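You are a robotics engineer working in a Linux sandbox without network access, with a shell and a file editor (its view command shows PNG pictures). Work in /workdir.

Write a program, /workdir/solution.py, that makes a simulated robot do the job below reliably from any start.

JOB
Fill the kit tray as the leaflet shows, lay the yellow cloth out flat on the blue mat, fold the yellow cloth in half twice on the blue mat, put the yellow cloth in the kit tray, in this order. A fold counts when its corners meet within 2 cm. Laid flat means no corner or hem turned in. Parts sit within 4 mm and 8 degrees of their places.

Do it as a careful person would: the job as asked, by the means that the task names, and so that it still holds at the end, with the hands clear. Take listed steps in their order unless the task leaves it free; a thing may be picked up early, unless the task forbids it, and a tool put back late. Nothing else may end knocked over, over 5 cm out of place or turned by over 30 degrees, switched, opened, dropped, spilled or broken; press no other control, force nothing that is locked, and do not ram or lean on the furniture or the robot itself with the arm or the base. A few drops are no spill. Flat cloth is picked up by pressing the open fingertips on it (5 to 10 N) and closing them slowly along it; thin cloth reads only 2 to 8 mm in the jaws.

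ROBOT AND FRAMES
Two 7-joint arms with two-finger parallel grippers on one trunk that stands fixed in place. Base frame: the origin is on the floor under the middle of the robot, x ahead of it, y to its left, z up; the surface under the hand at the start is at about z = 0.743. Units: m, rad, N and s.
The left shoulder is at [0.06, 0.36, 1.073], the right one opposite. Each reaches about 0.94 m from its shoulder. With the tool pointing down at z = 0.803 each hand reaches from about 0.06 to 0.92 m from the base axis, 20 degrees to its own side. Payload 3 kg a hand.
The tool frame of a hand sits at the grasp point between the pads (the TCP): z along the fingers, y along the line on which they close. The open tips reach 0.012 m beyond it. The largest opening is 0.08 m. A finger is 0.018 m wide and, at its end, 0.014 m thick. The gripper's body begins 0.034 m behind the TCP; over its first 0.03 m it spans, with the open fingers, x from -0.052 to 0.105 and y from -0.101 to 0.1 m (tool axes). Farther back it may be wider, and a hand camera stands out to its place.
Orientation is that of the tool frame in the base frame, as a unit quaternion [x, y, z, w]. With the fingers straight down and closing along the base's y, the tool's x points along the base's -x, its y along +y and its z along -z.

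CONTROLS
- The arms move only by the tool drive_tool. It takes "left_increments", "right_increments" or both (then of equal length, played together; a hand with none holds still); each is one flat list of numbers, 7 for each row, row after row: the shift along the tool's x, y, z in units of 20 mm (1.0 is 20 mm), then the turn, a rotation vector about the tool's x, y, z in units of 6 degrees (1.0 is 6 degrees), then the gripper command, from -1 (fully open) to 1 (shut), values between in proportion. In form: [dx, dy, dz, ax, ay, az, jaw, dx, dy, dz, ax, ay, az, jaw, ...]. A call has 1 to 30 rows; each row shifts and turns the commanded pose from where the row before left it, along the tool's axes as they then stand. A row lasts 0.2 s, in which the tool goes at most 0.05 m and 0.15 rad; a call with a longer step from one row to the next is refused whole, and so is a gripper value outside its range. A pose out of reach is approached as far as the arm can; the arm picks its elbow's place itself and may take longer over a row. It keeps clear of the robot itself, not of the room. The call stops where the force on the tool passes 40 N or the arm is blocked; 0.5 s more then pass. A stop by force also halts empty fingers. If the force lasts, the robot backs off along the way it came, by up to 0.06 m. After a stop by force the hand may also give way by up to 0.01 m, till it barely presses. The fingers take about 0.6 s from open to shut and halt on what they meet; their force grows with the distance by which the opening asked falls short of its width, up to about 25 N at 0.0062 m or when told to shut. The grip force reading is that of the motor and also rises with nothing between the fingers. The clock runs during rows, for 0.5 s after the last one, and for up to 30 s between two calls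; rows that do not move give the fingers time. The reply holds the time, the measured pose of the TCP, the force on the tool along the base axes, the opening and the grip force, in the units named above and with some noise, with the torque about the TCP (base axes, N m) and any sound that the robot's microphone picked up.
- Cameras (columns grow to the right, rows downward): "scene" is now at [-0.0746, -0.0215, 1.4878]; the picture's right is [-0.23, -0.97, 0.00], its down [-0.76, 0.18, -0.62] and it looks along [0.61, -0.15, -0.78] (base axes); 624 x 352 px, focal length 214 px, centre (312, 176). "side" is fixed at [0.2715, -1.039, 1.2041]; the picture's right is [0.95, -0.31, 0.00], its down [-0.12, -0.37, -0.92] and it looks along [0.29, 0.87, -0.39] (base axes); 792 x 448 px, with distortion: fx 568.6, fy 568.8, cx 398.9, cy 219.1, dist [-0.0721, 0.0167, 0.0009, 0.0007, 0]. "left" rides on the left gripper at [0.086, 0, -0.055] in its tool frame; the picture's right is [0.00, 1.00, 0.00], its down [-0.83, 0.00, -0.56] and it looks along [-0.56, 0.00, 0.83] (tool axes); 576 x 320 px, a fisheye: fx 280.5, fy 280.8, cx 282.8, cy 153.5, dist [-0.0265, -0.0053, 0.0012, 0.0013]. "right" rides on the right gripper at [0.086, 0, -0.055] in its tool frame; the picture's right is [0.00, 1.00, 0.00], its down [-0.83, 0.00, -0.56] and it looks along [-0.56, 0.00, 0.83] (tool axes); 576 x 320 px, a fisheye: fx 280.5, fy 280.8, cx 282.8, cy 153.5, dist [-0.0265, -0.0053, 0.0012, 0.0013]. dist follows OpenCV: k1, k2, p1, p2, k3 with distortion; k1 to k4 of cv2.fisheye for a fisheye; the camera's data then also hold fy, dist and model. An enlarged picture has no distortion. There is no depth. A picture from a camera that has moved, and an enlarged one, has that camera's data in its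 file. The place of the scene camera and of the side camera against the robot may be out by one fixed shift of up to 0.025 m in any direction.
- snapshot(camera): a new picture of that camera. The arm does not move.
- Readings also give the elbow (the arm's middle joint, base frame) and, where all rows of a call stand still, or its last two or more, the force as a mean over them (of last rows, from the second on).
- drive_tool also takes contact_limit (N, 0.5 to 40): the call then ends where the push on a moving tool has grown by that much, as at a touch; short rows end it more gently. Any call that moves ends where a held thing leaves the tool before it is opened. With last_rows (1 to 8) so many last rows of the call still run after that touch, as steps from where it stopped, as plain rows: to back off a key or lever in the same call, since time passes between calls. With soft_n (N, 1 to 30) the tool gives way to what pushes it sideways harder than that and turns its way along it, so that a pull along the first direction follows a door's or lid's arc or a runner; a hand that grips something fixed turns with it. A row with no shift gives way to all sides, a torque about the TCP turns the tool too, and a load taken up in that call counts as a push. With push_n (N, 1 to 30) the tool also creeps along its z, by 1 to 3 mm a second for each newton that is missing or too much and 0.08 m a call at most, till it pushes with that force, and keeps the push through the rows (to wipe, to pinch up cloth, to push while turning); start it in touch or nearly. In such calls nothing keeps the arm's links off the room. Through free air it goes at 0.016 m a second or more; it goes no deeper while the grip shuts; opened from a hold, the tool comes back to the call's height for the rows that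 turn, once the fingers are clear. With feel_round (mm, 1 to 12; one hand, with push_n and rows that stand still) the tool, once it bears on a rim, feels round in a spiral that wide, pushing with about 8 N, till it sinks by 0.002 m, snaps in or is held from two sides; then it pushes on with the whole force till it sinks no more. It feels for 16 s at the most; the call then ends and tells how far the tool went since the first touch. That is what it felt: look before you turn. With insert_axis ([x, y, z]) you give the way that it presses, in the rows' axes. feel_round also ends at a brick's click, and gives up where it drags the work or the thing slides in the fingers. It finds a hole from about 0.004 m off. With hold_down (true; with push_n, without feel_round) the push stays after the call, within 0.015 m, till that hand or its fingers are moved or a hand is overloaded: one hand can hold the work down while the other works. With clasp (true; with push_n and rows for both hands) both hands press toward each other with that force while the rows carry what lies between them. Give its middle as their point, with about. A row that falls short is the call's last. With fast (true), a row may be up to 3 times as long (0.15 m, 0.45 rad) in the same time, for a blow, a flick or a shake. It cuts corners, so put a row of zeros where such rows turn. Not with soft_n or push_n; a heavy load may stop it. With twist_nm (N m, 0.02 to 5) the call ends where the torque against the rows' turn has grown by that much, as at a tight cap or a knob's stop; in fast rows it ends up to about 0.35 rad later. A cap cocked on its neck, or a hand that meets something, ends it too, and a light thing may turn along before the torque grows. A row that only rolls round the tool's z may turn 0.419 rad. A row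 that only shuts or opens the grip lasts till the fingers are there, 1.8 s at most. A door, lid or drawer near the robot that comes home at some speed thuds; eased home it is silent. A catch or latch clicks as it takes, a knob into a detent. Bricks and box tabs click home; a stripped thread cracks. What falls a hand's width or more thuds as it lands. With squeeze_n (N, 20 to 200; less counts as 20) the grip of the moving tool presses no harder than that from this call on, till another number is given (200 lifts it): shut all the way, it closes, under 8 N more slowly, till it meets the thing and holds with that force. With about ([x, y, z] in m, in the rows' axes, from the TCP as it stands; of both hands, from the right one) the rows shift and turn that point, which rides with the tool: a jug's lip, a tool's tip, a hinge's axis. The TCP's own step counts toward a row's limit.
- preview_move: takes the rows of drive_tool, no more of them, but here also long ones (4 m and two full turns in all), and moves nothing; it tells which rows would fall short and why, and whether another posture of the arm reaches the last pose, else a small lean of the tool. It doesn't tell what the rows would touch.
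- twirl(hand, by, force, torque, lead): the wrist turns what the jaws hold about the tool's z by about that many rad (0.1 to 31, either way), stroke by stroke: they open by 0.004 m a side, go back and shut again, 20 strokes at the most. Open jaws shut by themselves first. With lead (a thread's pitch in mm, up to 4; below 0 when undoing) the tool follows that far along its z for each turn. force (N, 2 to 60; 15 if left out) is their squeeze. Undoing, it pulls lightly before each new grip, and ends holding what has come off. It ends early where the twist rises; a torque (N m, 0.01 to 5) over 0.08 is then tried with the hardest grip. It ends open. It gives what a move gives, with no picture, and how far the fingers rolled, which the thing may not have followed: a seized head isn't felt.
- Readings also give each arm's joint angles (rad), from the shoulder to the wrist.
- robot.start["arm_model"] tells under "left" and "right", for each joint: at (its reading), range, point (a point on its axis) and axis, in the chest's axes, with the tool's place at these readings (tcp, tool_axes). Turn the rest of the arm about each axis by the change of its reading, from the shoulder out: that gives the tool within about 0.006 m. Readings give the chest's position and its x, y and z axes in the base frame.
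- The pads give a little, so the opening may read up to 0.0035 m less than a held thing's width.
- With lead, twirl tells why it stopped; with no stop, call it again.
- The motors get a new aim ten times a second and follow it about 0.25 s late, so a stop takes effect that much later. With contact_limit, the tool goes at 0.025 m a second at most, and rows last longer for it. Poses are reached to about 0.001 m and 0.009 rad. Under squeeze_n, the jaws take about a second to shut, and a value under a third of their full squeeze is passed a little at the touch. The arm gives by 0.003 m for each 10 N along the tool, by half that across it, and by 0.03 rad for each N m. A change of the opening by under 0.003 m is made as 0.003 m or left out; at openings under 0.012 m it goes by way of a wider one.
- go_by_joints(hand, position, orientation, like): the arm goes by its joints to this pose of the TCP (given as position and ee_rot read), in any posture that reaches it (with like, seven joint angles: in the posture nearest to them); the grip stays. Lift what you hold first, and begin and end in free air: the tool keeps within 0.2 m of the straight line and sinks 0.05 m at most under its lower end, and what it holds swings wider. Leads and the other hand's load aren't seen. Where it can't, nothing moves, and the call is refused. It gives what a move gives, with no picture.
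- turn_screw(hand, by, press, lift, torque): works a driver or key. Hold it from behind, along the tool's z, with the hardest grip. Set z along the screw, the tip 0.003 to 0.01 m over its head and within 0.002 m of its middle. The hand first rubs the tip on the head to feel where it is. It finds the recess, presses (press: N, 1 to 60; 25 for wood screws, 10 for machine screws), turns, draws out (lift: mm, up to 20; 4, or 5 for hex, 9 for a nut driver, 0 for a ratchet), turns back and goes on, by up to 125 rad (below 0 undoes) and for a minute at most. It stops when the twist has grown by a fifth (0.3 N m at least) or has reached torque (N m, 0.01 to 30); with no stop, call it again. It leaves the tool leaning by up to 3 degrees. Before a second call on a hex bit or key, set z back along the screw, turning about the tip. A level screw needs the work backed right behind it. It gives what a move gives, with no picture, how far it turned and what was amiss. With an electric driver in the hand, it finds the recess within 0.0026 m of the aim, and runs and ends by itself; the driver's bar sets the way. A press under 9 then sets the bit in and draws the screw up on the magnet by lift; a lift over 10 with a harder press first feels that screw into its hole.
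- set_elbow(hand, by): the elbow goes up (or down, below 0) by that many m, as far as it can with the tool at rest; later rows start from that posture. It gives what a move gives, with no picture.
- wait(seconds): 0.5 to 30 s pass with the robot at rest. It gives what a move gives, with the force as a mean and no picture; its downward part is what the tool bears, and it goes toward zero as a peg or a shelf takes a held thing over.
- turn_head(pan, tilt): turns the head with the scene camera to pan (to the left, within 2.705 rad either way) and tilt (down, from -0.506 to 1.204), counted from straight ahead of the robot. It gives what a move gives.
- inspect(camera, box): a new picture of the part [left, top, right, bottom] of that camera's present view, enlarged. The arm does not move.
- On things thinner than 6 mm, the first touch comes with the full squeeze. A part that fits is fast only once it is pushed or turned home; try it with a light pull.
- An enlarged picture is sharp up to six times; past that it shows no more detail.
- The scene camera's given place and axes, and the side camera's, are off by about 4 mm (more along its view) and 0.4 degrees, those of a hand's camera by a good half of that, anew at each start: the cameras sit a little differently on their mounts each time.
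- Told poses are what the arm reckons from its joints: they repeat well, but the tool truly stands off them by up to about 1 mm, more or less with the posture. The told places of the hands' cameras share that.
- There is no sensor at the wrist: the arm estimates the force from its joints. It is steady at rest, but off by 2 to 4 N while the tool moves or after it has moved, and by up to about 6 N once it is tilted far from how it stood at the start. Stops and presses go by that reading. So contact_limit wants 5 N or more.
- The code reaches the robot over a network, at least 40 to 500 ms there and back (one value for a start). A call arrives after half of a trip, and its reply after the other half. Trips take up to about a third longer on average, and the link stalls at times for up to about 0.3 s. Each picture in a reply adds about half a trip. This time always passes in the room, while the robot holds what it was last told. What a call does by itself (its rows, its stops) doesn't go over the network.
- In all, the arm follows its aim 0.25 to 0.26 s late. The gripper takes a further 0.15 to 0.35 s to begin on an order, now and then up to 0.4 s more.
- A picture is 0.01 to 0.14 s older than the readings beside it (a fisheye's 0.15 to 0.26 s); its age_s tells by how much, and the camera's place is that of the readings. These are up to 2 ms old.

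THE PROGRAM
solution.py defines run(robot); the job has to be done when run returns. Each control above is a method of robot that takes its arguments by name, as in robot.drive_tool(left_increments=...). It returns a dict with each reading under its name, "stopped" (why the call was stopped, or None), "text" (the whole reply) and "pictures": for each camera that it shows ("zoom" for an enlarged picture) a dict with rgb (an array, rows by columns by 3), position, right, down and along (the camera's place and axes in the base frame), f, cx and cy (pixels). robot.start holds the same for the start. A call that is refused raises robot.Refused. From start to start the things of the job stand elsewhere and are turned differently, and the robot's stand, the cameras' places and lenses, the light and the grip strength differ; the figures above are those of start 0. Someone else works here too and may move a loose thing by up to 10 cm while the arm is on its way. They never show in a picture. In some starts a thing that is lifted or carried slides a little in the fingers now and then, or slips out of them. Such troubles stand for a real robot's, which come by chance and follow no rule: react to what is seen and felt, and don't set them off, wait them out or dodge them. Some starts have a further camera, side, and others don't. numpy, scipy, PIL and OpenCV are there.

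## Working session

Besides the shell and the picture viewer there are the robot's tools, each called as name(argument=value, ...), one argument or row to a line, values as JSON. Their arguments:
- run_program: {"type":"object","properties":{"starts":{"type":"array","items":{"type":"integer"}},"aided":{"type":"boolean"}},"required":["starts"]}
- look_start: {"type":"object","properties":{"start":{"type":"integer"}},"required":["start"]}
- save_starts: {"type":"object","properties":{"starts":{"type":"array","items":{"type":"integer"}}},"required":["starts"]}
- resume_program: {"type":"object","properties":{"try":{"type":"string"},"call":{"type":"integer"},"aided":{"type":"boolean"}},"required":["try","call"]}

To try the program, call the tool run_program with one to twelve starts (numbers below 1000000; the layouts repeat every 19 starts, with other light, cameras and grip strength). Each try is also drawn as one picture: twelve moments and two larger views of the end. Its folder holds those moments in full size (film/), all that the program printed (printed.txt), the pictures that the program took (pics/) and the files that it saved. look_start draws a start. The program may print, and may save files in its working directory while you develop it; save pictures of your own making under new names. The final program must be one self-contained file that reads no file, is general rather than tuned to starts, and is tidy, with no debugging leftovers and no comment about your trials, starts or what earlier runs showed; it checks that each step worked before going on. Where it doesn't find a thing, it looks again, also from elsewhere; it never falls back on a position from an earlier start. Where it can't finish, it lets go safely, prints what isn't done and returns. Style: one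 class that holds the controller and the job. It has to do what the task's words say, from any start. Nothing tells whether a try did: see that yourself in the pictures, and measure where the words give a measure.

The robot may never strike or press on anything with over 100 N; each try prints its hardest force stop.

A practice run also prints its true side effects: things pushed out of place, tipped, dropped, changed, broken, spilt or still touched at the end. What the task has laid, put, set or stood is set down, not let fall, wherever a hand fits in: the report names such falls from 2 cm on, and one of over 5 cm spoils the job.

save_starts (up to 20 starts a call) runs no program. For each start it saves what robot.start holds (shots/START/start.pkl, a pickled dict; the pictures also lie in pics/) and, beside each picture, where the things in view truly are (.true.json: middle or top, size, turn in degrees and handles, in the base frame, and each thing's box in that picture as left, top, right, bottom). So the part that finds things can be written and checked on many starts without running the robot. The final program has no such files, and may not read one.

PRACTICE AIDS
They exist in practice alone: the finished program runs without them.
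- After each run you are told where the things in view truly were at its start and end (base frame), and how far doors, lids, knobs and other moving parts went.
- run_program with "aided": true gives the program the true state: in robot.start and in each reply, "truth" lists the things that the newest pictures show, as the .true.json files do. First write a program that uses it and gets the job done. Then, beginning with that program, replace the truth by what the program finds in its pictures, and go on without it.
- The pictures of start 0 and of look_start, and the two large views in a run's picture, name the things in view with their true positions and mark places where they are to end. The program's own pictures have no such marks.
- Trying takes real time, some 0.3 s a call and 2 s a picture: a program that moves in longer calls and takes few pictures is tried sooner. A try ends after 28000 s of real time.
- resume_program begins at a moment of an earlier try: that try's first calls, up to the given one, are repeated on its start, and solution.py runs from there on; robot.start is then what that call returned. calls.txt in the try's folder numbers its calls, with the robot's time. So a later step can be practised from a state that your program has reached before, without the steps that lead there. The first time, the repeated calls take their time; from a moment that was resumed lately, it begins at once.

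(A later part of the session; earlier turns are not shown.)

View /workdir/dev/m.png

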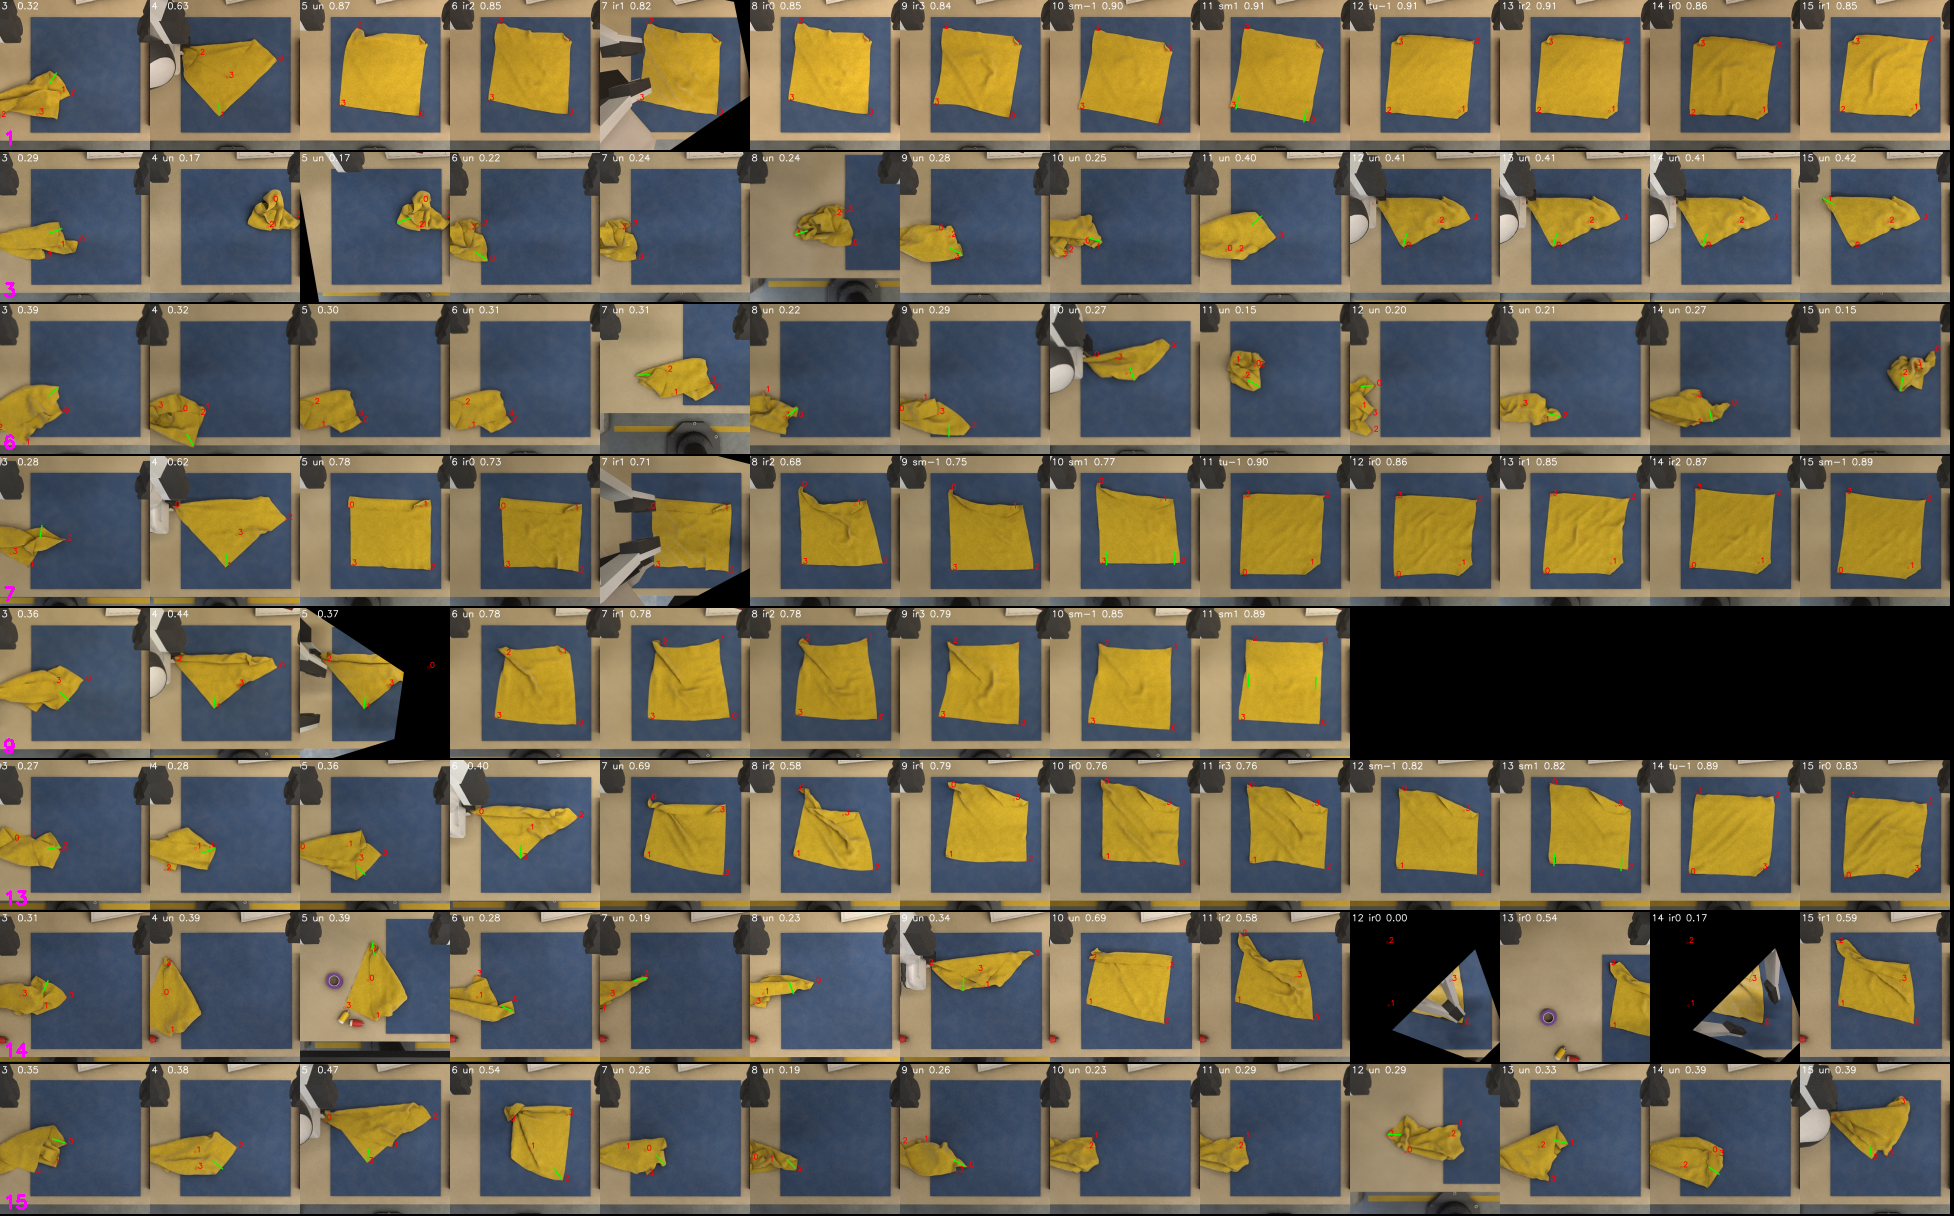

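```bash
cd /workdir; ls; ls dev; wc -l dev/*.py; cat dev/job.py
```

```text
__pycache__
dev
pics
runs
shots
solution.py
start0
020_start0.png
020_start7.png
base.py
chook.py
chroma.py
cloth.py
crops.py
d1.py
d2.py
d3.py
e1.py
e10.py
e11.py
e12.py
e13.py
e14.py
e15.py
e16.py
e17.py
e18.py
e2.py
e3.py
e4.py
e5.py
e6.py
e7.py
e8.py
e9.py
ev.sh
hook.py
job.py
last.sh
layouts.txt
m.png
m2.png
mk.sh
mkr.sh
mont.py
rack.py
sheet.py
summ.py
t1.py
t2.py
tile.py
vw.sh
   237 dev/base.py
    75 dev/chook.py
    23 dev/chroma.py
   297 dev/cloth.py
    15 dev/crops.py
    11 dev/d1.py
    11 dev/d2.py
    10 dev/d3.py
    27 dev/e1.py
    18 dev/e10.py
    16 dev/e11.py
    13 dev/e12.py
    19 dev/e13.py
    27 dev/e14.py
    13 dev/e15.py
    19 dev/e16.py
    14 dev/e17.py
    16 dev/e18.py
    16 dev/e2.py
    34 dev/e3.py
    21 dev/e4.py
    21 dev/e5.py
    16 dev/e6.py
    21 dev/e7.py
    19 dev/e8.py
    20 dev/e9.py
    50 dev/hook.py
   623 dev/job.py
    10 dev/mont.py
    23 dev/rack.py
    13 dev/sheet.py
    11 dev/summ.py
    16 dev/t1.py
    15 dev/t2.py
    14 dev/tile.py
  1804 total
"""Fills the kit tray, lays the cloth flat, folds it twice and puts it in the tray."""
import cv2
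import numpy as np
from scipy.spatial.transform import Rotation

HANDS = ('left', 'right')
SHOULDER = {'left': np.array([0.06, 0.36]), 'right': np.array([0.06, -0.36])}
EASY_YAW = {'left': -65, 'right': 50}
EASY_JOINTS = [0.0, -0.15, 0.0, 2.35, 0.0, 0.9, 0.0]
CAMERA_PLACE = np.array([0.086, 0.0, -0.055])
CAMERA_AXIS = np.array([-0.56, 0.0, 0.83])
CLOSE_BOX = (173, 43, 393, 263)
CLOTH_BOX = (110, 0, 456, 250)
CLOSE = 0.19
STRAIGHT_DOWN = -34
TIPS = 0.012

TABLE, MAT, TRAY_FLOOR, RACK, RIM, POST = 0.740, 0.743, 0.744, 0.762, 0.780, 0.778
FUSES = ('yellow', 'blue', 'red', 'green')
TAPE = 'purple'
PARTS = FUSES + (TAPE,)
MAT_SIDES, TRAY_SIDES = (0.42, 0.40), (0.308, 0.228)
CARRY, CARRY_STEP = 0.797, 0.025
SIDE = 0.30
CLOTH_TOP = MAT + 0.002
TOUCH = 0.7565
SWING = ((0.14, 1), (0.55, 1), (0.96, 1), (0.65, 0.79), (0.38, 0.38), (0.14, 0.12))
RELAY = np.array([-0.1, 0.08])
FUSE_RADIUS, FUSE_HEIGHT, FUSE_GRIP = 0.011, 0.050, 0.034
TAPE_RADIUS, TAPE_HEIGHT, TAPE_GRIP = 0.028, 0.019, 0.020

# hue, half range of the hue, least saturation; in pictures balanced on the table top
COLOURS = {'yellow': (45, 15, 0.54), 'red': (3, 16, 0.42), 'green': (128, 36, 0.30),
           'blue': (219, 22, 0.22), 'purple': (280, 28, 0.28)}
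TABLE_COLOUR = np.array([1.0, 0.883, 0.68])


class Job:
    """The controller of both arms, the picture analysis and the steps of the job."""

    def __init__(self, robot):
        self.robot = robot
        self.state = dict(robot.start)
        self.aim, self.opening = {}, {}
        for hand in HANDS:
            self.settle(hand, True)
            self.opening[hand] = self.width(hand) if self.width(hand) > 0.012 else 0.0
        self.gain = {hand: np.ones(3) for hand in HANDS}
        self.camera_shift = {hand: np.zeros(3) for hand in HANDS}
        self.mat = self.tray = None
        self.seats, self.parts, self.last_seen, self.mistaken, self.seated = {}, {}, {}, {}, []
        self.balanced, self.calibrated = dict.fromkeys(HANDS, False), dict.fromkeys(HANDS, False)

    # ------------------------------------------------------------------ geometry

    @staticmethod
    def unit(v):
        return v / np.maximum(np.linalg.norm(v, axis=-1, keepdims=True), 1e-9)

    @staticmethod
    def heading(angle):
        return np.array([np.cos(np.radians(angle)), np.sin(np.radians(angle))])

    @staticmethod
    def angle(v):
        return float(np.degrees(np.arctan2(v[1], v[0])))

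    @staticmethod
    def nearest(angle, wanted, period=180):
        """The angle, changed by whole periods, that lies nearest to the wanted one."""
        return wanted + (angle - wanted + period / 2) % period - period / 2

    @staticmethod
    def tool(yaw, pitch=0.0):
        """Fingers down; the camera's side faces against yaw, and pitch leans the wrist to that side."""
        return Rotation.from_euler('ZY', [yaw, -pitch], degrees=True) * Rotation.from_quat([0, 1, 0, 0])

    # ------------------------------------------------------------------ controller

    def call(self, name, **arguments):
        reply = getattr(self.robot, name)(**arguments)
        self.state.update(reply)
        return reply

    def position(self, hand):
        return np.array(self.state[hand + '_position'])

    def width(self, hand):
        return self.state[hand + '_gripper_width']

    def settle(self, hand, turned):
        """Takes the measured place as the commanded one, and the measured turn too if it has left the aim."""
        turn = Rotation.from_quat(self.state[hand + '_ee_rot'])
        if not turned and (turn * self.aim[hand][3].inv()).magnitude() < 0.025:
            self.aim[hand] = (self.position(hand), *self.aim[hand][1:])
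            return
        side, along = turn.apply([0, 1, 0]), turn.apply([0, 0, 1])
        yaw = self.nearest(self.angle(side) - 90, EASY_YAW[hand], 360)
        pitch = np.degrees(np.arctan2(along[:2] @ self.heading(yaw), -along[2]))
        self.aim[hand] = (self.position(hand), yaw, pitch, turn)

    def move(self, *legs, step=0.04, rest=0, **options):
        """Drives through the legs and tells whether the hands arrived.

        A leg gives each hand a dict with some of at, yaw, pitch and jaws, and may set its step or rows.
        """
        hands = [hand for hand in HANDS if any(hand in leg for leg in legs)]
        now = {h: np.r_[self.aim[h][0], self.aim[h][1:3], self.opening[h]] for h in hands}
        path = {hand: [] for hand in hands}
        for leg in legs:
            goal, rows = {}, 1
            for hand in hands:
                wish, old = leg.get(hand, {}), now[hand]
                goal[hand] = new = np.r_[wish.get('at', old[:3]), wish.get('yaw', old[3]),
                                         wish.get('pitch', old[4]), wish.get('jaws', old[5])]
                rows = max(rows, np.linalg.norm(new[:3] - old[:3]) / leg.get('step', step),
                           np.linalg.norm(new[3:5] - old[3:5]) / 8.0)
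            rows = leg.get('rows', int(np.ceil(rows - 1e-6)))
            for hand in hands:
                path[hand] += list(np.linspace(now[hand], goal[hand], rows + 1)[1:])
            now = goal
        for hand in hands:
            path[hand] += [now[hand]] * rest
        for first in range(0, len(path[hands[0]]), 30):
            rows = {hand + '_increments': self.increments(hand, path[hand][first:first + 30]) for hand in hands}
            reply = self.call('drive_tool', **rows, **options)
            stopped = reply['stopped'] or ''
            off = {hand: np.linalg.norm(self.position(hand) - self.aim[hand][0]) for hand in hands}
            for hand in hands:
                if stopped or off[hand] > 0.0012:
                    self.settle(hand, 'now the measured one' in stopped)
            if stopped or max(off.values()) > 0.012 and 'push_n' not in options:
                return False
        return True

    def reach(self, hand, **wish):
        """Moves one hand through free air and takes out what it is then still off."""
        self.move({hand: wish})
        for _ in range(2):
            off = np.linalg.norm(self.position(hand) - wish['at'])
            if off > 0.0007 and not self.state['stopped']:
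                self.settle(hand, False)
                self.move({hand: wish})
        return np.linalg.norm(self.position(hand) - wish['at']) < 0.003

    def increments(self, hand, poses):
        rows = []
        for pose in poses:
            at, _, _, turn = self.aim[hand]
            new = self.tool(pose[3], pose[4])
            rows += [*turn.inv().apply(pose[:3] - at) / 0.02, *(turn.inv() * new).as_rotvec() / np.radians(6),
                     np.clip(1 - pose[5] / 0.04, -1, 1)]
            self.aim[hand], self.opening[hand] = (pose[:3], pose[3], pose[4], new), pose[5]
        return [float(value) for value in rows]

    def raised(self, hand, z):
        """A leg's entry that takes the hand straight up to z, if it is lower."""
        at = self.aim[hand][0]
        return dict(at=[at[0], at[1], max(at[2], z)])

    def aside(self, hand):
        """A leg's entry for the place where a hand waits, out of the other one's way."""
        if hand == 'left':
            return dict(at=[0.48, 0.44, 1.12], yaw=0, pitch=0)
        return dict(at=[0.45, -0.45, 1.08], yaw=0, pitch=0)

    # ------------------------------------------------------------------ pictures

    def picture(self, hand, box=None):
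        if box is None:
            picture = dict(self.call('snapshot', camera=hand)['pictures'][hand])
        else:
            picture = dict(self.call('inspect', camera=hand, box=list(box))['pictures']['zoom'])
        picture['position'] = picture['position'] + self.aim[hand][3].apply(self.camera_shift[hand])
        picture['rgb'] = np.float32(picture['rgb'] * self.gain[hand])
        return picture

    def viewpoint(self, point, distance, yaw, pitch):
        """A leg's entry that has the hand's camera look at the point."""
        at = np.asarray(point) - self.tool(yaw, pitch).apply(CAMERA_PLACE + distance * CAMERA_AXIS)
        return dict(at=at, yaw=yaw, pitch=pitch)

    def balance(self, hand, picture):
        """Sets the camera's colour gains so that the table top has its usual colour."""
        hue, saturation, value = cv2.split(cv2.cvtColor(picture['rgb'], cv2.COLOR_RGB2HSV))
        table = (hue > 18) & (hue < 58) & (saturation > 0.15) & (saturation < 0.52) & (value > 45)
        if table.mean() > 0.03:
            gain = 150 * TABLE_COLOUR / np.median(picture['rgb'][table], axis=0)
            self.gain[hand] = self.gain[hand] * gain
            picture['rgb'] = np.float32(picture['rgb'] * gain)
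            self.balanced[hand] = True

    @staticmethod
    def project(picture, points):
        ray = np.asarray(points, float) - picture['position']
        x, y, z = ray @ picture['right'], ray @ picture['down'], ray @ picture['along']
        if picture.get('model') == 'fisheye':
            radius = np.hypot(x, y) + 1e-9
            angle = np.arctan2(radius, z)
            scale = angle * (1 + sum(k * angle ** (2 * i + 2) for i, k in enumerate(picture['dist']))) / radius
        else:
            scale = 1 / np.maximum(z, 1e-6)
        return np.stack([picture['cx'] + picture['f'] * x * scale,
                         picture['cy'] + picture.get('fy', picture['f']) * y * scale], -1)

    @staticmethod
    def grid(centre, half, cell):
        """The x and y of the cells of a square map."""
        steps = np.arange(-round(half / cell), round(half / cell) + 1) * cell
        return np.stack(np.meshgrid(centre[0] + steps, centre[1] + steps, indexing='ij'), -1)

    def plan(self, picture, grid, z, layer=None):
        """The picture, or a layer made of it, as a map of the level plane at z."""
        pixels = np.float32(self.project(picture, np.dstack([grid, np.full(grid.shape[:2], z)])))
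        return cv2.remap(picture['rgb'] if layer is None else layer, pixels - 0.5, None, cv2.INTER_LINEAR)

    @staticmethod
    def tint(rgb, colour):
        """From 0 to 1 for each pixel: how well it has the colour."""
        hue, saturation, value = cv2.split(cv2.cvtColor(cv2.GaussianBlur(rgb, (0, 0), 0.7), cv2.COLOR_RGB2HSV))
        if colour == 'grey':
            return np.clip((0.30 - saturation) / 0.14, 0, 1) * np.clip((value - 70) / 30, 0, 1)
        middle, spread, least = COLOURS[colour]
        off = np.abs((hue - middle + 180) % 360 - 180)
        return (np.clip(2.5 - 2 * off / spread, 0, 1) * np.clip(0.5 + (saturation - least) / 0.16, 0, 1)
                * np.clip((value - 15) / 20, 0, 1))

    @staticmethod
    def ring_mean(layer, cell, inner, outer):
        """The mean of the map over a ring round each cell."""
        n = int(outer / cell) + 1
        radius = np.hypot(*np.mgrid[-n:n + 1, -n:n + 1])
        kernel = np.clip(outer / cell + 0.5 - radius, 0, 1)
        if inner:
            kernel *= np.clip(radius - inner / cell + 0.5, 0, 1)
        return cv2.filter2D(layer, -1, np.float32(kernel / kernel.sum()))

    @staticmethod
    def peak(score, grid):
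        """The place and the height of the map's highest peak."""
        i, j = np.unravel_index(np.argmax(score), score.shape)
        near = np.s_[max(i - 4, 0):i + 5, max(j - 4, 0):j + 5]
        weight = np.clip(score[near] - (score[i, j] - 0.08), 0, None)
        return np.tensordot(weight, grid[near], 2) / weight.sum(), float(score[i, j])

    # ------------------------------------------------------------------ finding things

    def rectangle(self, picture, colour, z, sides):
        """The middle and the turn of the rectangle of this colour and size (along x, along y), or None."""
        grid = self.grid(picture['position'], 0.7, 0.002)
        mask = np.uint8(self.plan(picture, grid, z, self.tint(picture['rgb'], colour)) > 0.4)
        mask = cv2.morphologyEx(mask, cv2.MORPH_CLOSE, np.ones((3, 3), np.uint8))
        for contour in cv2.findContours(mask, cv2.RETR_EXTERNAL, cv2.CHAIN_APPROX_NONE)[0]:
            if cv2.contourArea(contour) * 0.002 ** 2 > 0.5 * sides[0] * sides[1]:
                middle, size, turn = cv2.minAreaRect(np.float32(grid[contour[:, 0, 1], contour[:, 0, 0]]))
                if np.abs(np.sort(size) - np.sort(sides)).max() < 0.03:
                    return np.array(middle), self.nearest(turn, 0, 90)
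        return None

    def fuse_score(self, picture, colour, grid, floor):
        """How well a fuse of this colour, standing on the floor at each cell, fits the picture."""
        cell = grid[1, 0, 0] - grid[0, 0, 0]
        tint = self.tint(picture['rgb'], colour)
        levels = [self.plan(picture, grid, floor + height, tint) for height in (0.020, 0.028, 0.036)]
        body = np.min([self.ring_mean(level, cell, 0.005, 0.009) for level in levels], axis=0)
        around = self.ring_mean(levels[1], cell, 0.02, 0.026)
        grey = self.plan(picture, grid, floor + FUSE_HEIGHT, self.tint(picture['rgb'], 'grey'))
        top = self.plan(picture, grid, floor + FUSE_HEIGHT, tint)
        tip = self.ring_mean(grey * (1 - top), cell, 0, 0.004) - 0.5 * self.ring_mean(grey, cell, 0.006, 0.009)
        return body * (0.45 * (1 - around) + 0.8 * np.clip(tip, 0, 1))

    def lying_fuse(self, picture, colour, grid, floor, free=True):
        """The middle, the score and the tip's direction of the best fit of a fuse that lies on its side."""
        cell = grid[1, 0, 0] - grid[0, 0, 0]
        vivid = self.tint(picture['rgb'], colour) * np.clip(np.ptp(picture['rgb'], axis=2) / 90, 0, 1.2)
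        vivid, grey = (self.plan(picture, grid, floor + FUSE_RADIUS, layer)
                       for layer in (vivid, self.tint(picture['rgb'], 'grey')))
        offsets = self.grid((0, 0), 0.036, cell)
        scores = []
        for direction in range(0, 360, 10):
            along, across = offsets @ self.heading(direction), np.abs(offsets @ self.heading(direction + 90))
< truncated lines 371-423 >
        if abs(yaw - self.aim[hand][1]) > 45 and min(pitch, self.aim[hand][2]) < -10:
            legs += [{hand: dict(pitch=0)}, {hand: dict(view, pitch=0)}]
        self.move(*legs, {hand: view}, rest=2)
        return self.picture(hand, CLOSE_BOX)

    def find_rectangle(self, colour, z, sides, spots):
        """Looks from above one spot after the other till the whole rectangle is seen."""
        for spot in spots:
            for _ in range(2):
                picture = self.overview('right', spot)
                found = self.rectangle(picture, colour, z, sides)
                if found is not None and np.linalg.norm(found[0] - spot) < 0.12:
                    return found
                grid = self.grid(spot, 0.45, 0.005)
                share = self.ring_mean(self.plan(picture, grid, z, self.tint(picture['rgb'], colour)), 0.005, 0, 0.15)
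                middle, score = self.peak(share, grid)
                if score < 0.4:
                    break
                spot = middle if found is None else found[0]
        raise LookupError(f'nothing {colour} of {sides[0]} by {sides[1]} m is to be seen')

    def find_mat(self):
        spots = [(0.58, -0.07), (0.45, -0.2), (0.65, 0.05)]
        if self.mat is not None:
            spots.insert(0, self.mat)
        self.mat, _ = self.find_rectangle('blue', MAT, MAT_SIDES, np.array(spots))

    def find_tray(self):
        first = self.mat + [0, -0.35] if self.tray is None else self.tray
        spots = np.array([first, (0.55, -0.4), (0.45, -0.55), (0.6, -0.25)])
        self.tray, self.tray_turn = self.find_rectangle('red', RIM, TRAY_SIDES, spots)

    def calibrate(self, hand, point, score, yaw):
        """Corrects the camera's place by what it sees of one thing from two opposite sides."""
        seen = []
        for side in (yaw - 180, yaw):
            picture = self.close_look(hand, point, side, STRAIGHT_DOWN)
            grid = self.grid(point, 0.02, 0.0005)
            seen.append(self.peak(score(picture, grid), grid))
        error = (seen[1][0] - seen[0][0]) / 2
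        if min(seen[0][1], seen[1][1]) > 0.3 and np.linalg.norm(error) < 0.008 and abs(self.aim[hand][1] - yaw) < 5:
            self.camera_shift[hand] = self.camera_shift[hand] - self.aim[hand][3].inv().apply([*error, 0])
            self.calibrated[hand] = True

    def find_seats(self):
        """Finds the tray, and in it the four rings and the post."""
        for _ in range(3):
            self.find_tray()
            picture = self.picture('right', (143, 33, 423, 313))
            grid = self.grid(self.tray, 0.17, 0.001)
            found = {c: self.peak(self.seat_score(picture, c, grid), grid) for c in PARTS}
            self.seats.update({c: spot for c, (spot, score) in found.items() if score > 0.3})
            if len(self.seats) == len(PARTS):
                break
        else:
            raise LookupError('the rings and the post of the tray are not to be seen')
        if not self.calibrated['right']:
            self.calibrate('right', [*self.seats['yellow'], RACK],
                           lambda picture, grid: self.seat_score(picture, 'yellow', grid), 90)

    def find_parts(self, hand, spot, wanted):
        """Notes the loose parts, and the cloth, that are seen from above the spot."""
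        picture = self.overview(hand, spot, (123, 0, 443, 300))
        grid = self.grid(spot, 0.3, 0.001)
        coarse = grid[::5, ::5]
        self.cloth_cells = coarse[self.plan(picture, coarse, 0.76, self.tint(picture['rgb'], 'yellow')) > 0.5]
        for colour in PARTS[len(self.seated):]:
            free = np.ones(grid.shape[:2], bool)
            for place in [*self.seats.values(), *self.mistaken.get(colour, [])]:
                free &= np.linalg.norm(grid - place, axis=-1) > 0.02
            place, score = self.peak(self.part_score(picture, colour, grid, TABLE + 0.001) * free, grid)
            if score < 0.55 and colour == wanted != TAPE:
                middle, fit, _ = self.lying_fuse(picture, colour, grid[::2, ::2], TABLE, free[::2, ::2])
                if fit > score:
                    place, score = middle, fit
            if score > (0.35 if colour == wanted else 0.55):
                self.parts[colour] = place

    def floor(self, spot):
        """The height of what a thing at this spot stands on."""
        if np.all(np.abs(spot - self.tray) < np.array(TRAY_SIDES) / 2):
            return TRAY_FLOOR
        return MAT if np.all(np.abs(spot - self.mat) < np.array(MAT_SIDES) / 2) else TABLE

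    # ------------------------------------------------------------------ the kit

    def use(self, hand):
        """Takes the other hand out of the way."""
        other = HANDS[hand == 'left']
        if np.linalg.norm(self.aim[other][0] - self.aside(other)['at']) > 0.02:
            self.move({other: self.raised(other, 0.9)}, {other: self.aside(other)}, step=0.05)
            if abs(self.state[other + '_joint angles'][2]) > 1.2:
                self.unwind(other)

    def unwind(self, hand):
        """Brings a waiting arm back to its usual posture."""
        try:
            self.call('go_by_joints', hand=hand, position=list(self.aim[hand][0]),
                      orientation=list(self.aim[hand][3].as_quat()), like=EASY_JOINTS)
        except self.robot.Refused:
            return
        self.settle(hand, True)

    def fill_tray(self):
        self.find_seats()
        for colour in PARTS:
            if not any(self.advance(colour) for _ in range(16)):
                raise LookupError(f'the {colour} part could not be put in its place')
            self.seated.append(colour)

    def advance(self, colour):
        """Takes the part one step toward its seat, and tells whether it now sits there."""
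        if not self.search(colour):
            self.mistaken.clear()
            return False
        hand = 'right' if np.linalg.norm(self.parts[colour] - SHOULDER['right']) < 0.74 else 'left'
        self.use(hand)
        spot, direction = self.locate(hand, colour)
        if spot is None:
            return False
        if direction is not None:
            if hand == 'right' and np.linalg.norm(spot - self.mat - RELAY) < 0.08 and 55 < direction < 125:
                self.stand_up(colour, spot, direction)
            else:
                self.lay_ready(hand, colour, spot, direction)
        elif self.pick(hand, colour, spot):
            if hand == 'right':
                return self.insert(colour) and self.is_seated(colour)
            self.set_down(hand, colour, TAPE_GRIP if colour == TAPE else FUSE_GRIP)
        return False

    def search(self, colour):
        """Looks for a part where it was last, then over the whole table."""
        spots = [self.mat + offset for offset in ((-0.08, 0.36), (0, 0), (0, -0.35), (0.1, 0.45), (-0.18, 0.2))]
        if colour in self.last_seen:
            spots.insert(0, self.last_seen[colour])
        for spot in spots:
            if colour not in self.parts:
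                spot = np.clip(spot, [0.35, -0.55], [0.7, self.mat[1] + 0.5])
                hand = 'left' if spot[1] > self.mat[1] + 0.15 else 'right'
                self.use(hand)
                self.find_parts(hand, spot, colour)
        return colour in self.parts

    def free_yaw(self, hand, colour):
        """The turn of the hand that keeps the open fingers farthest from the part's neighbours."""
        spot = self.parts[colour]
        others = [place for c, place in self.parts.items() if c not in (colour, TAPE)]
        cloth = self.cloth_cells[np.linalg.norm(self.cloth_cells - spot, axis=1) > 0.018]
        best = self.angle(spot - SHOULDER[hand]) + (0 if hand == 'left' else 20)

        def room(yaw):
            fingers = spot + np.outer([-0.045, -0.03, 0.03, 0.045], self.heading(yaw + 90))
            gaps = [np.linalg.norm(fingers - place, axis=1).min() - FUSE_RADIUS for place in others]
            if len(cloth):
                gaps.append(np.linalg.norm(fingers[:, None] - cloth, axis=2).min() + 0.005)
            if self.floor(spot) == TRAY_FLOOR:
                gaps.append((np.array(TRAY_SIDES) / 2 - np.abs(fingers - self.tray)).min())
            return min(gaps + [0.035]) - 1e-5 * abs(yaw - best)

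        return max(best + np.arange(-90, 90, 10), key=room)

    def locate(self, hand, colour):
        """Looks at the part from just above: its place or None, and for a fallen fuse its tip's direction."""
        yaw = self.free_yaw(hand, colour)
        spot = self.last_seen[colour] = self.parts.pop(colour)
        for _ in range(3):
            floor = self.floor(spot)
            height = TAPE_HEIGHT if colour == TAPE else FUSE_HEIGHT
            picture = self.close_look(hand, [*spot, floor + height], yaw, 0, jaws=0.08)
            grid = self.grid(spot, 0.06, 0.0005)
            seen, score = self.peak(self.part_score(picture, colour, grid, floor), grid)
            if score < 0.85 and colour != TAPE:
                picture = self.close_look(hand, [*spot, floor + 0.03], yaw, self.steepest(hand, spot, 0.64, 0.8))
                middle, fit, direction = self.lying_fuse(picture, colour, self.grid(spot, 0.06, 0.001), floor)
                seen, score = self.peak(self.part_score(picture, colour, grid, floor), grid)
                if fit > max(score, 0.5):
                    return middle, direction
            if score < 0.45:
                break
            if np.linalg.norm(seen - spot) < 0.015:
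                return seen, None
            spot = seen
        self.mistaken.setdefault(colour, []).append(spot)
        return None, None

    def holds(self, hand, colour):
        """Whether the part is in the jaws; if not, the place is noted for the search."""
        diameter = 2 * (TAPE_RADIUS if colour == TAPE else FUSE_RADIUS)
        if self.opening[hand] == 0 and diameter - 0.006 < self.width(hand) < diameter + 0.004:
            return True
        self.last_seen[colour] = self.position(hand)[:2]
        self.mistaken.clear()
        return False

    def let_go(self, hand, jaws):
        self.move({hand: dict(jaws=jaws)}, rest=1)
        self.move({hand: self.raised(hand, 0.86)}, step=0.02)

    def take(self, hand, colour, at, **pose):
        """Comes down on a part, grips it and lifts it."""
        jaws = 0.08 if colour == TAPE else 0.044
        if (self.reach(hand, at=np.add(at, [0, 0, 0.042]), jaws=jaws, **pose)
                and self.move({hand: dict(at=at)}, step=0.005, contact_limit=9)):
            self.move({hand: dict(jaws=0.0)}, rest=2)
        if self.holds(hand, colour):
            self.move({hand: self.raised(hand, at[2] + CARRY - TABLE)}, step=0.02)
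        if self.holds(hand, colour):
            return True
        self.let_go(hand, jaws)
        return False

    def pick(self, hand, colour, spot):
        return self.take(hand, colour, [*spot, self.floor(spot) + (TAPE_GRIP if colour == TAPE else FUSE_GRIP)], pitch=0)

    def set_down(self, hand, colour, grip, **pose):
        """Puts the held part on the mat, where both hands can take it."""
        spots = [self.mat + RELAY + offset for offset in ((0, 0), (0, -0.07), (0.06, -0.03))]
        spot = max(spots, key=lambda s: min([0.09] + [np.linalg.norm(s - p) for p in self.parts.values()]))
        self.move({hand: dict(at=[*spot, CARRY + grip], **pose)}, step=CARRY_STEP)
        if self.holds(hand, colour):
            self.move({hand: dict(at=[*spot, MAT + grip + 0.02])})
            self.move({hand: dict(at=[*spot, MAT + grip - 0.003])}, step=0.003, contact_limit=6)
            self.parts[colour] = spot
        self.let_go(hand, 0.08 if colour == TAPE else 0.044)

    def lay_ready(self, hand, colour, middle, direction):
        """Lays a fallen fuse on the mat with its tip to the left, ready to be stood up."""
        turn = self.nearest(90 - direction, 0, 360)
        yaw = self.nearest(direction, EASY_YAW[hand] - turn / 2)
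        if self.take(hand, colour, [*middle, self.floor(middle) + 0.015], yaw=yaw, pitch=0):
            self.set_down(hand, colour, 0.015, yaw=yaw + turn)

    def stand_up(self, colour, middle, direction):
        """Grips a fallen fuse with the hand leaning over its tip, and leans the hand the other way."""
        if self.take('right', colour, [*middle + 0.009 * self.heading(direction), MAT + 0.017], yaw=direction, pitch=-42):
            self.set_down('right', colour, 0.037, pitch=35)

    def insert(self, colour):
        """Carries the held part to the rack and puts it in its ring or over the post."""
        hand, tape = 'right', colour == TAPE
        grip = TAPE_GRIP if tape else FUSE_GRIP
        self.move({hand: dict(at=[*self.mat + [0, -0.1], CARRY + grip], yaw=90)}, step=CARRY_STEP)
        for _ in range(3):
            if not self.holds(hand, colour):
                return False
            seat = self.seats[colour]
            picture = self.close_look(hand, [*seat + [0, 0.02], POST if tape else RACK], 90, STRAIGHT_DOWN)
            if not self.holds(hand, colour):
                return False
            grid = self.grid(seat, 0.015, 0.0005)
            seat, score = self.peak(self.seat_score(picture, colour, grid), grid)
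            if score < 0.3:
                self.set_down(hand, colour, grip)
                self.find_seats()
                return False
            self.seats[colour] = seat
            self.move({hand: dict(at=[*seat, RACK + grip + 0.04], pitch=0)})
            if not self.holds(hand, colour):
                return False
            if self.lower_tape(seat) if tape else self.lower_fuse(seat):
                self.let_go(hand, 0.066 if tape else 0.032)
                self.last_seen[colour] = seat
                return True
            self.move({hand: self.raised(hand, 0.84)}, step=0.02)
        self.set_down(hand, colour, grip)
        return False

    def lower_fuse(self, seat):
        hand, home = 'right', TRAY_FLOOR + FUSE_GRIP
        self.reach(hand, at=[*seat, home + 0.035])
        self.move({hand: dict(at=[*seat, home - 0.002])}, step=0.003, contact_limit=6)
        if self.position(hand)[2] > home + 0.011:
            self.move({hand: {}, 'rows': 10}, push_n=9, feel_round=5)
        return self.position(hand)[2] < home + 0.012

    def lower_tape(self, seat):
        hand, lowest = 'right', RIM + TIPS + 0.0015
        self.reach(hand, at=[*seat, lowest + 0.02])
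        self.move({hand: dict(at=[*seat, lowest])}, step=0.003, contact_limit=6)
        return self.position(hand)[2] < lowest + 0.002

    def is_seated(self, colour):
        floor, height = (RACK, TAPE_HEIGHT) if colour == TAPE else (TRAY_FLOOR, FUSE_HEIGHT)
        seat = self.seats[colour]
        picture = self.close_look('right', [*seat, floor + height], 0, 0, jaws=0.08)
        grid = self.grid(seat, 0.03, 0.0005)
        spot, score = self.peak(self.part_score(picture, colour, grid, floor), grid)
        return score > 0.35 and np.linalg.norm(spot - seat) < 0.009
```

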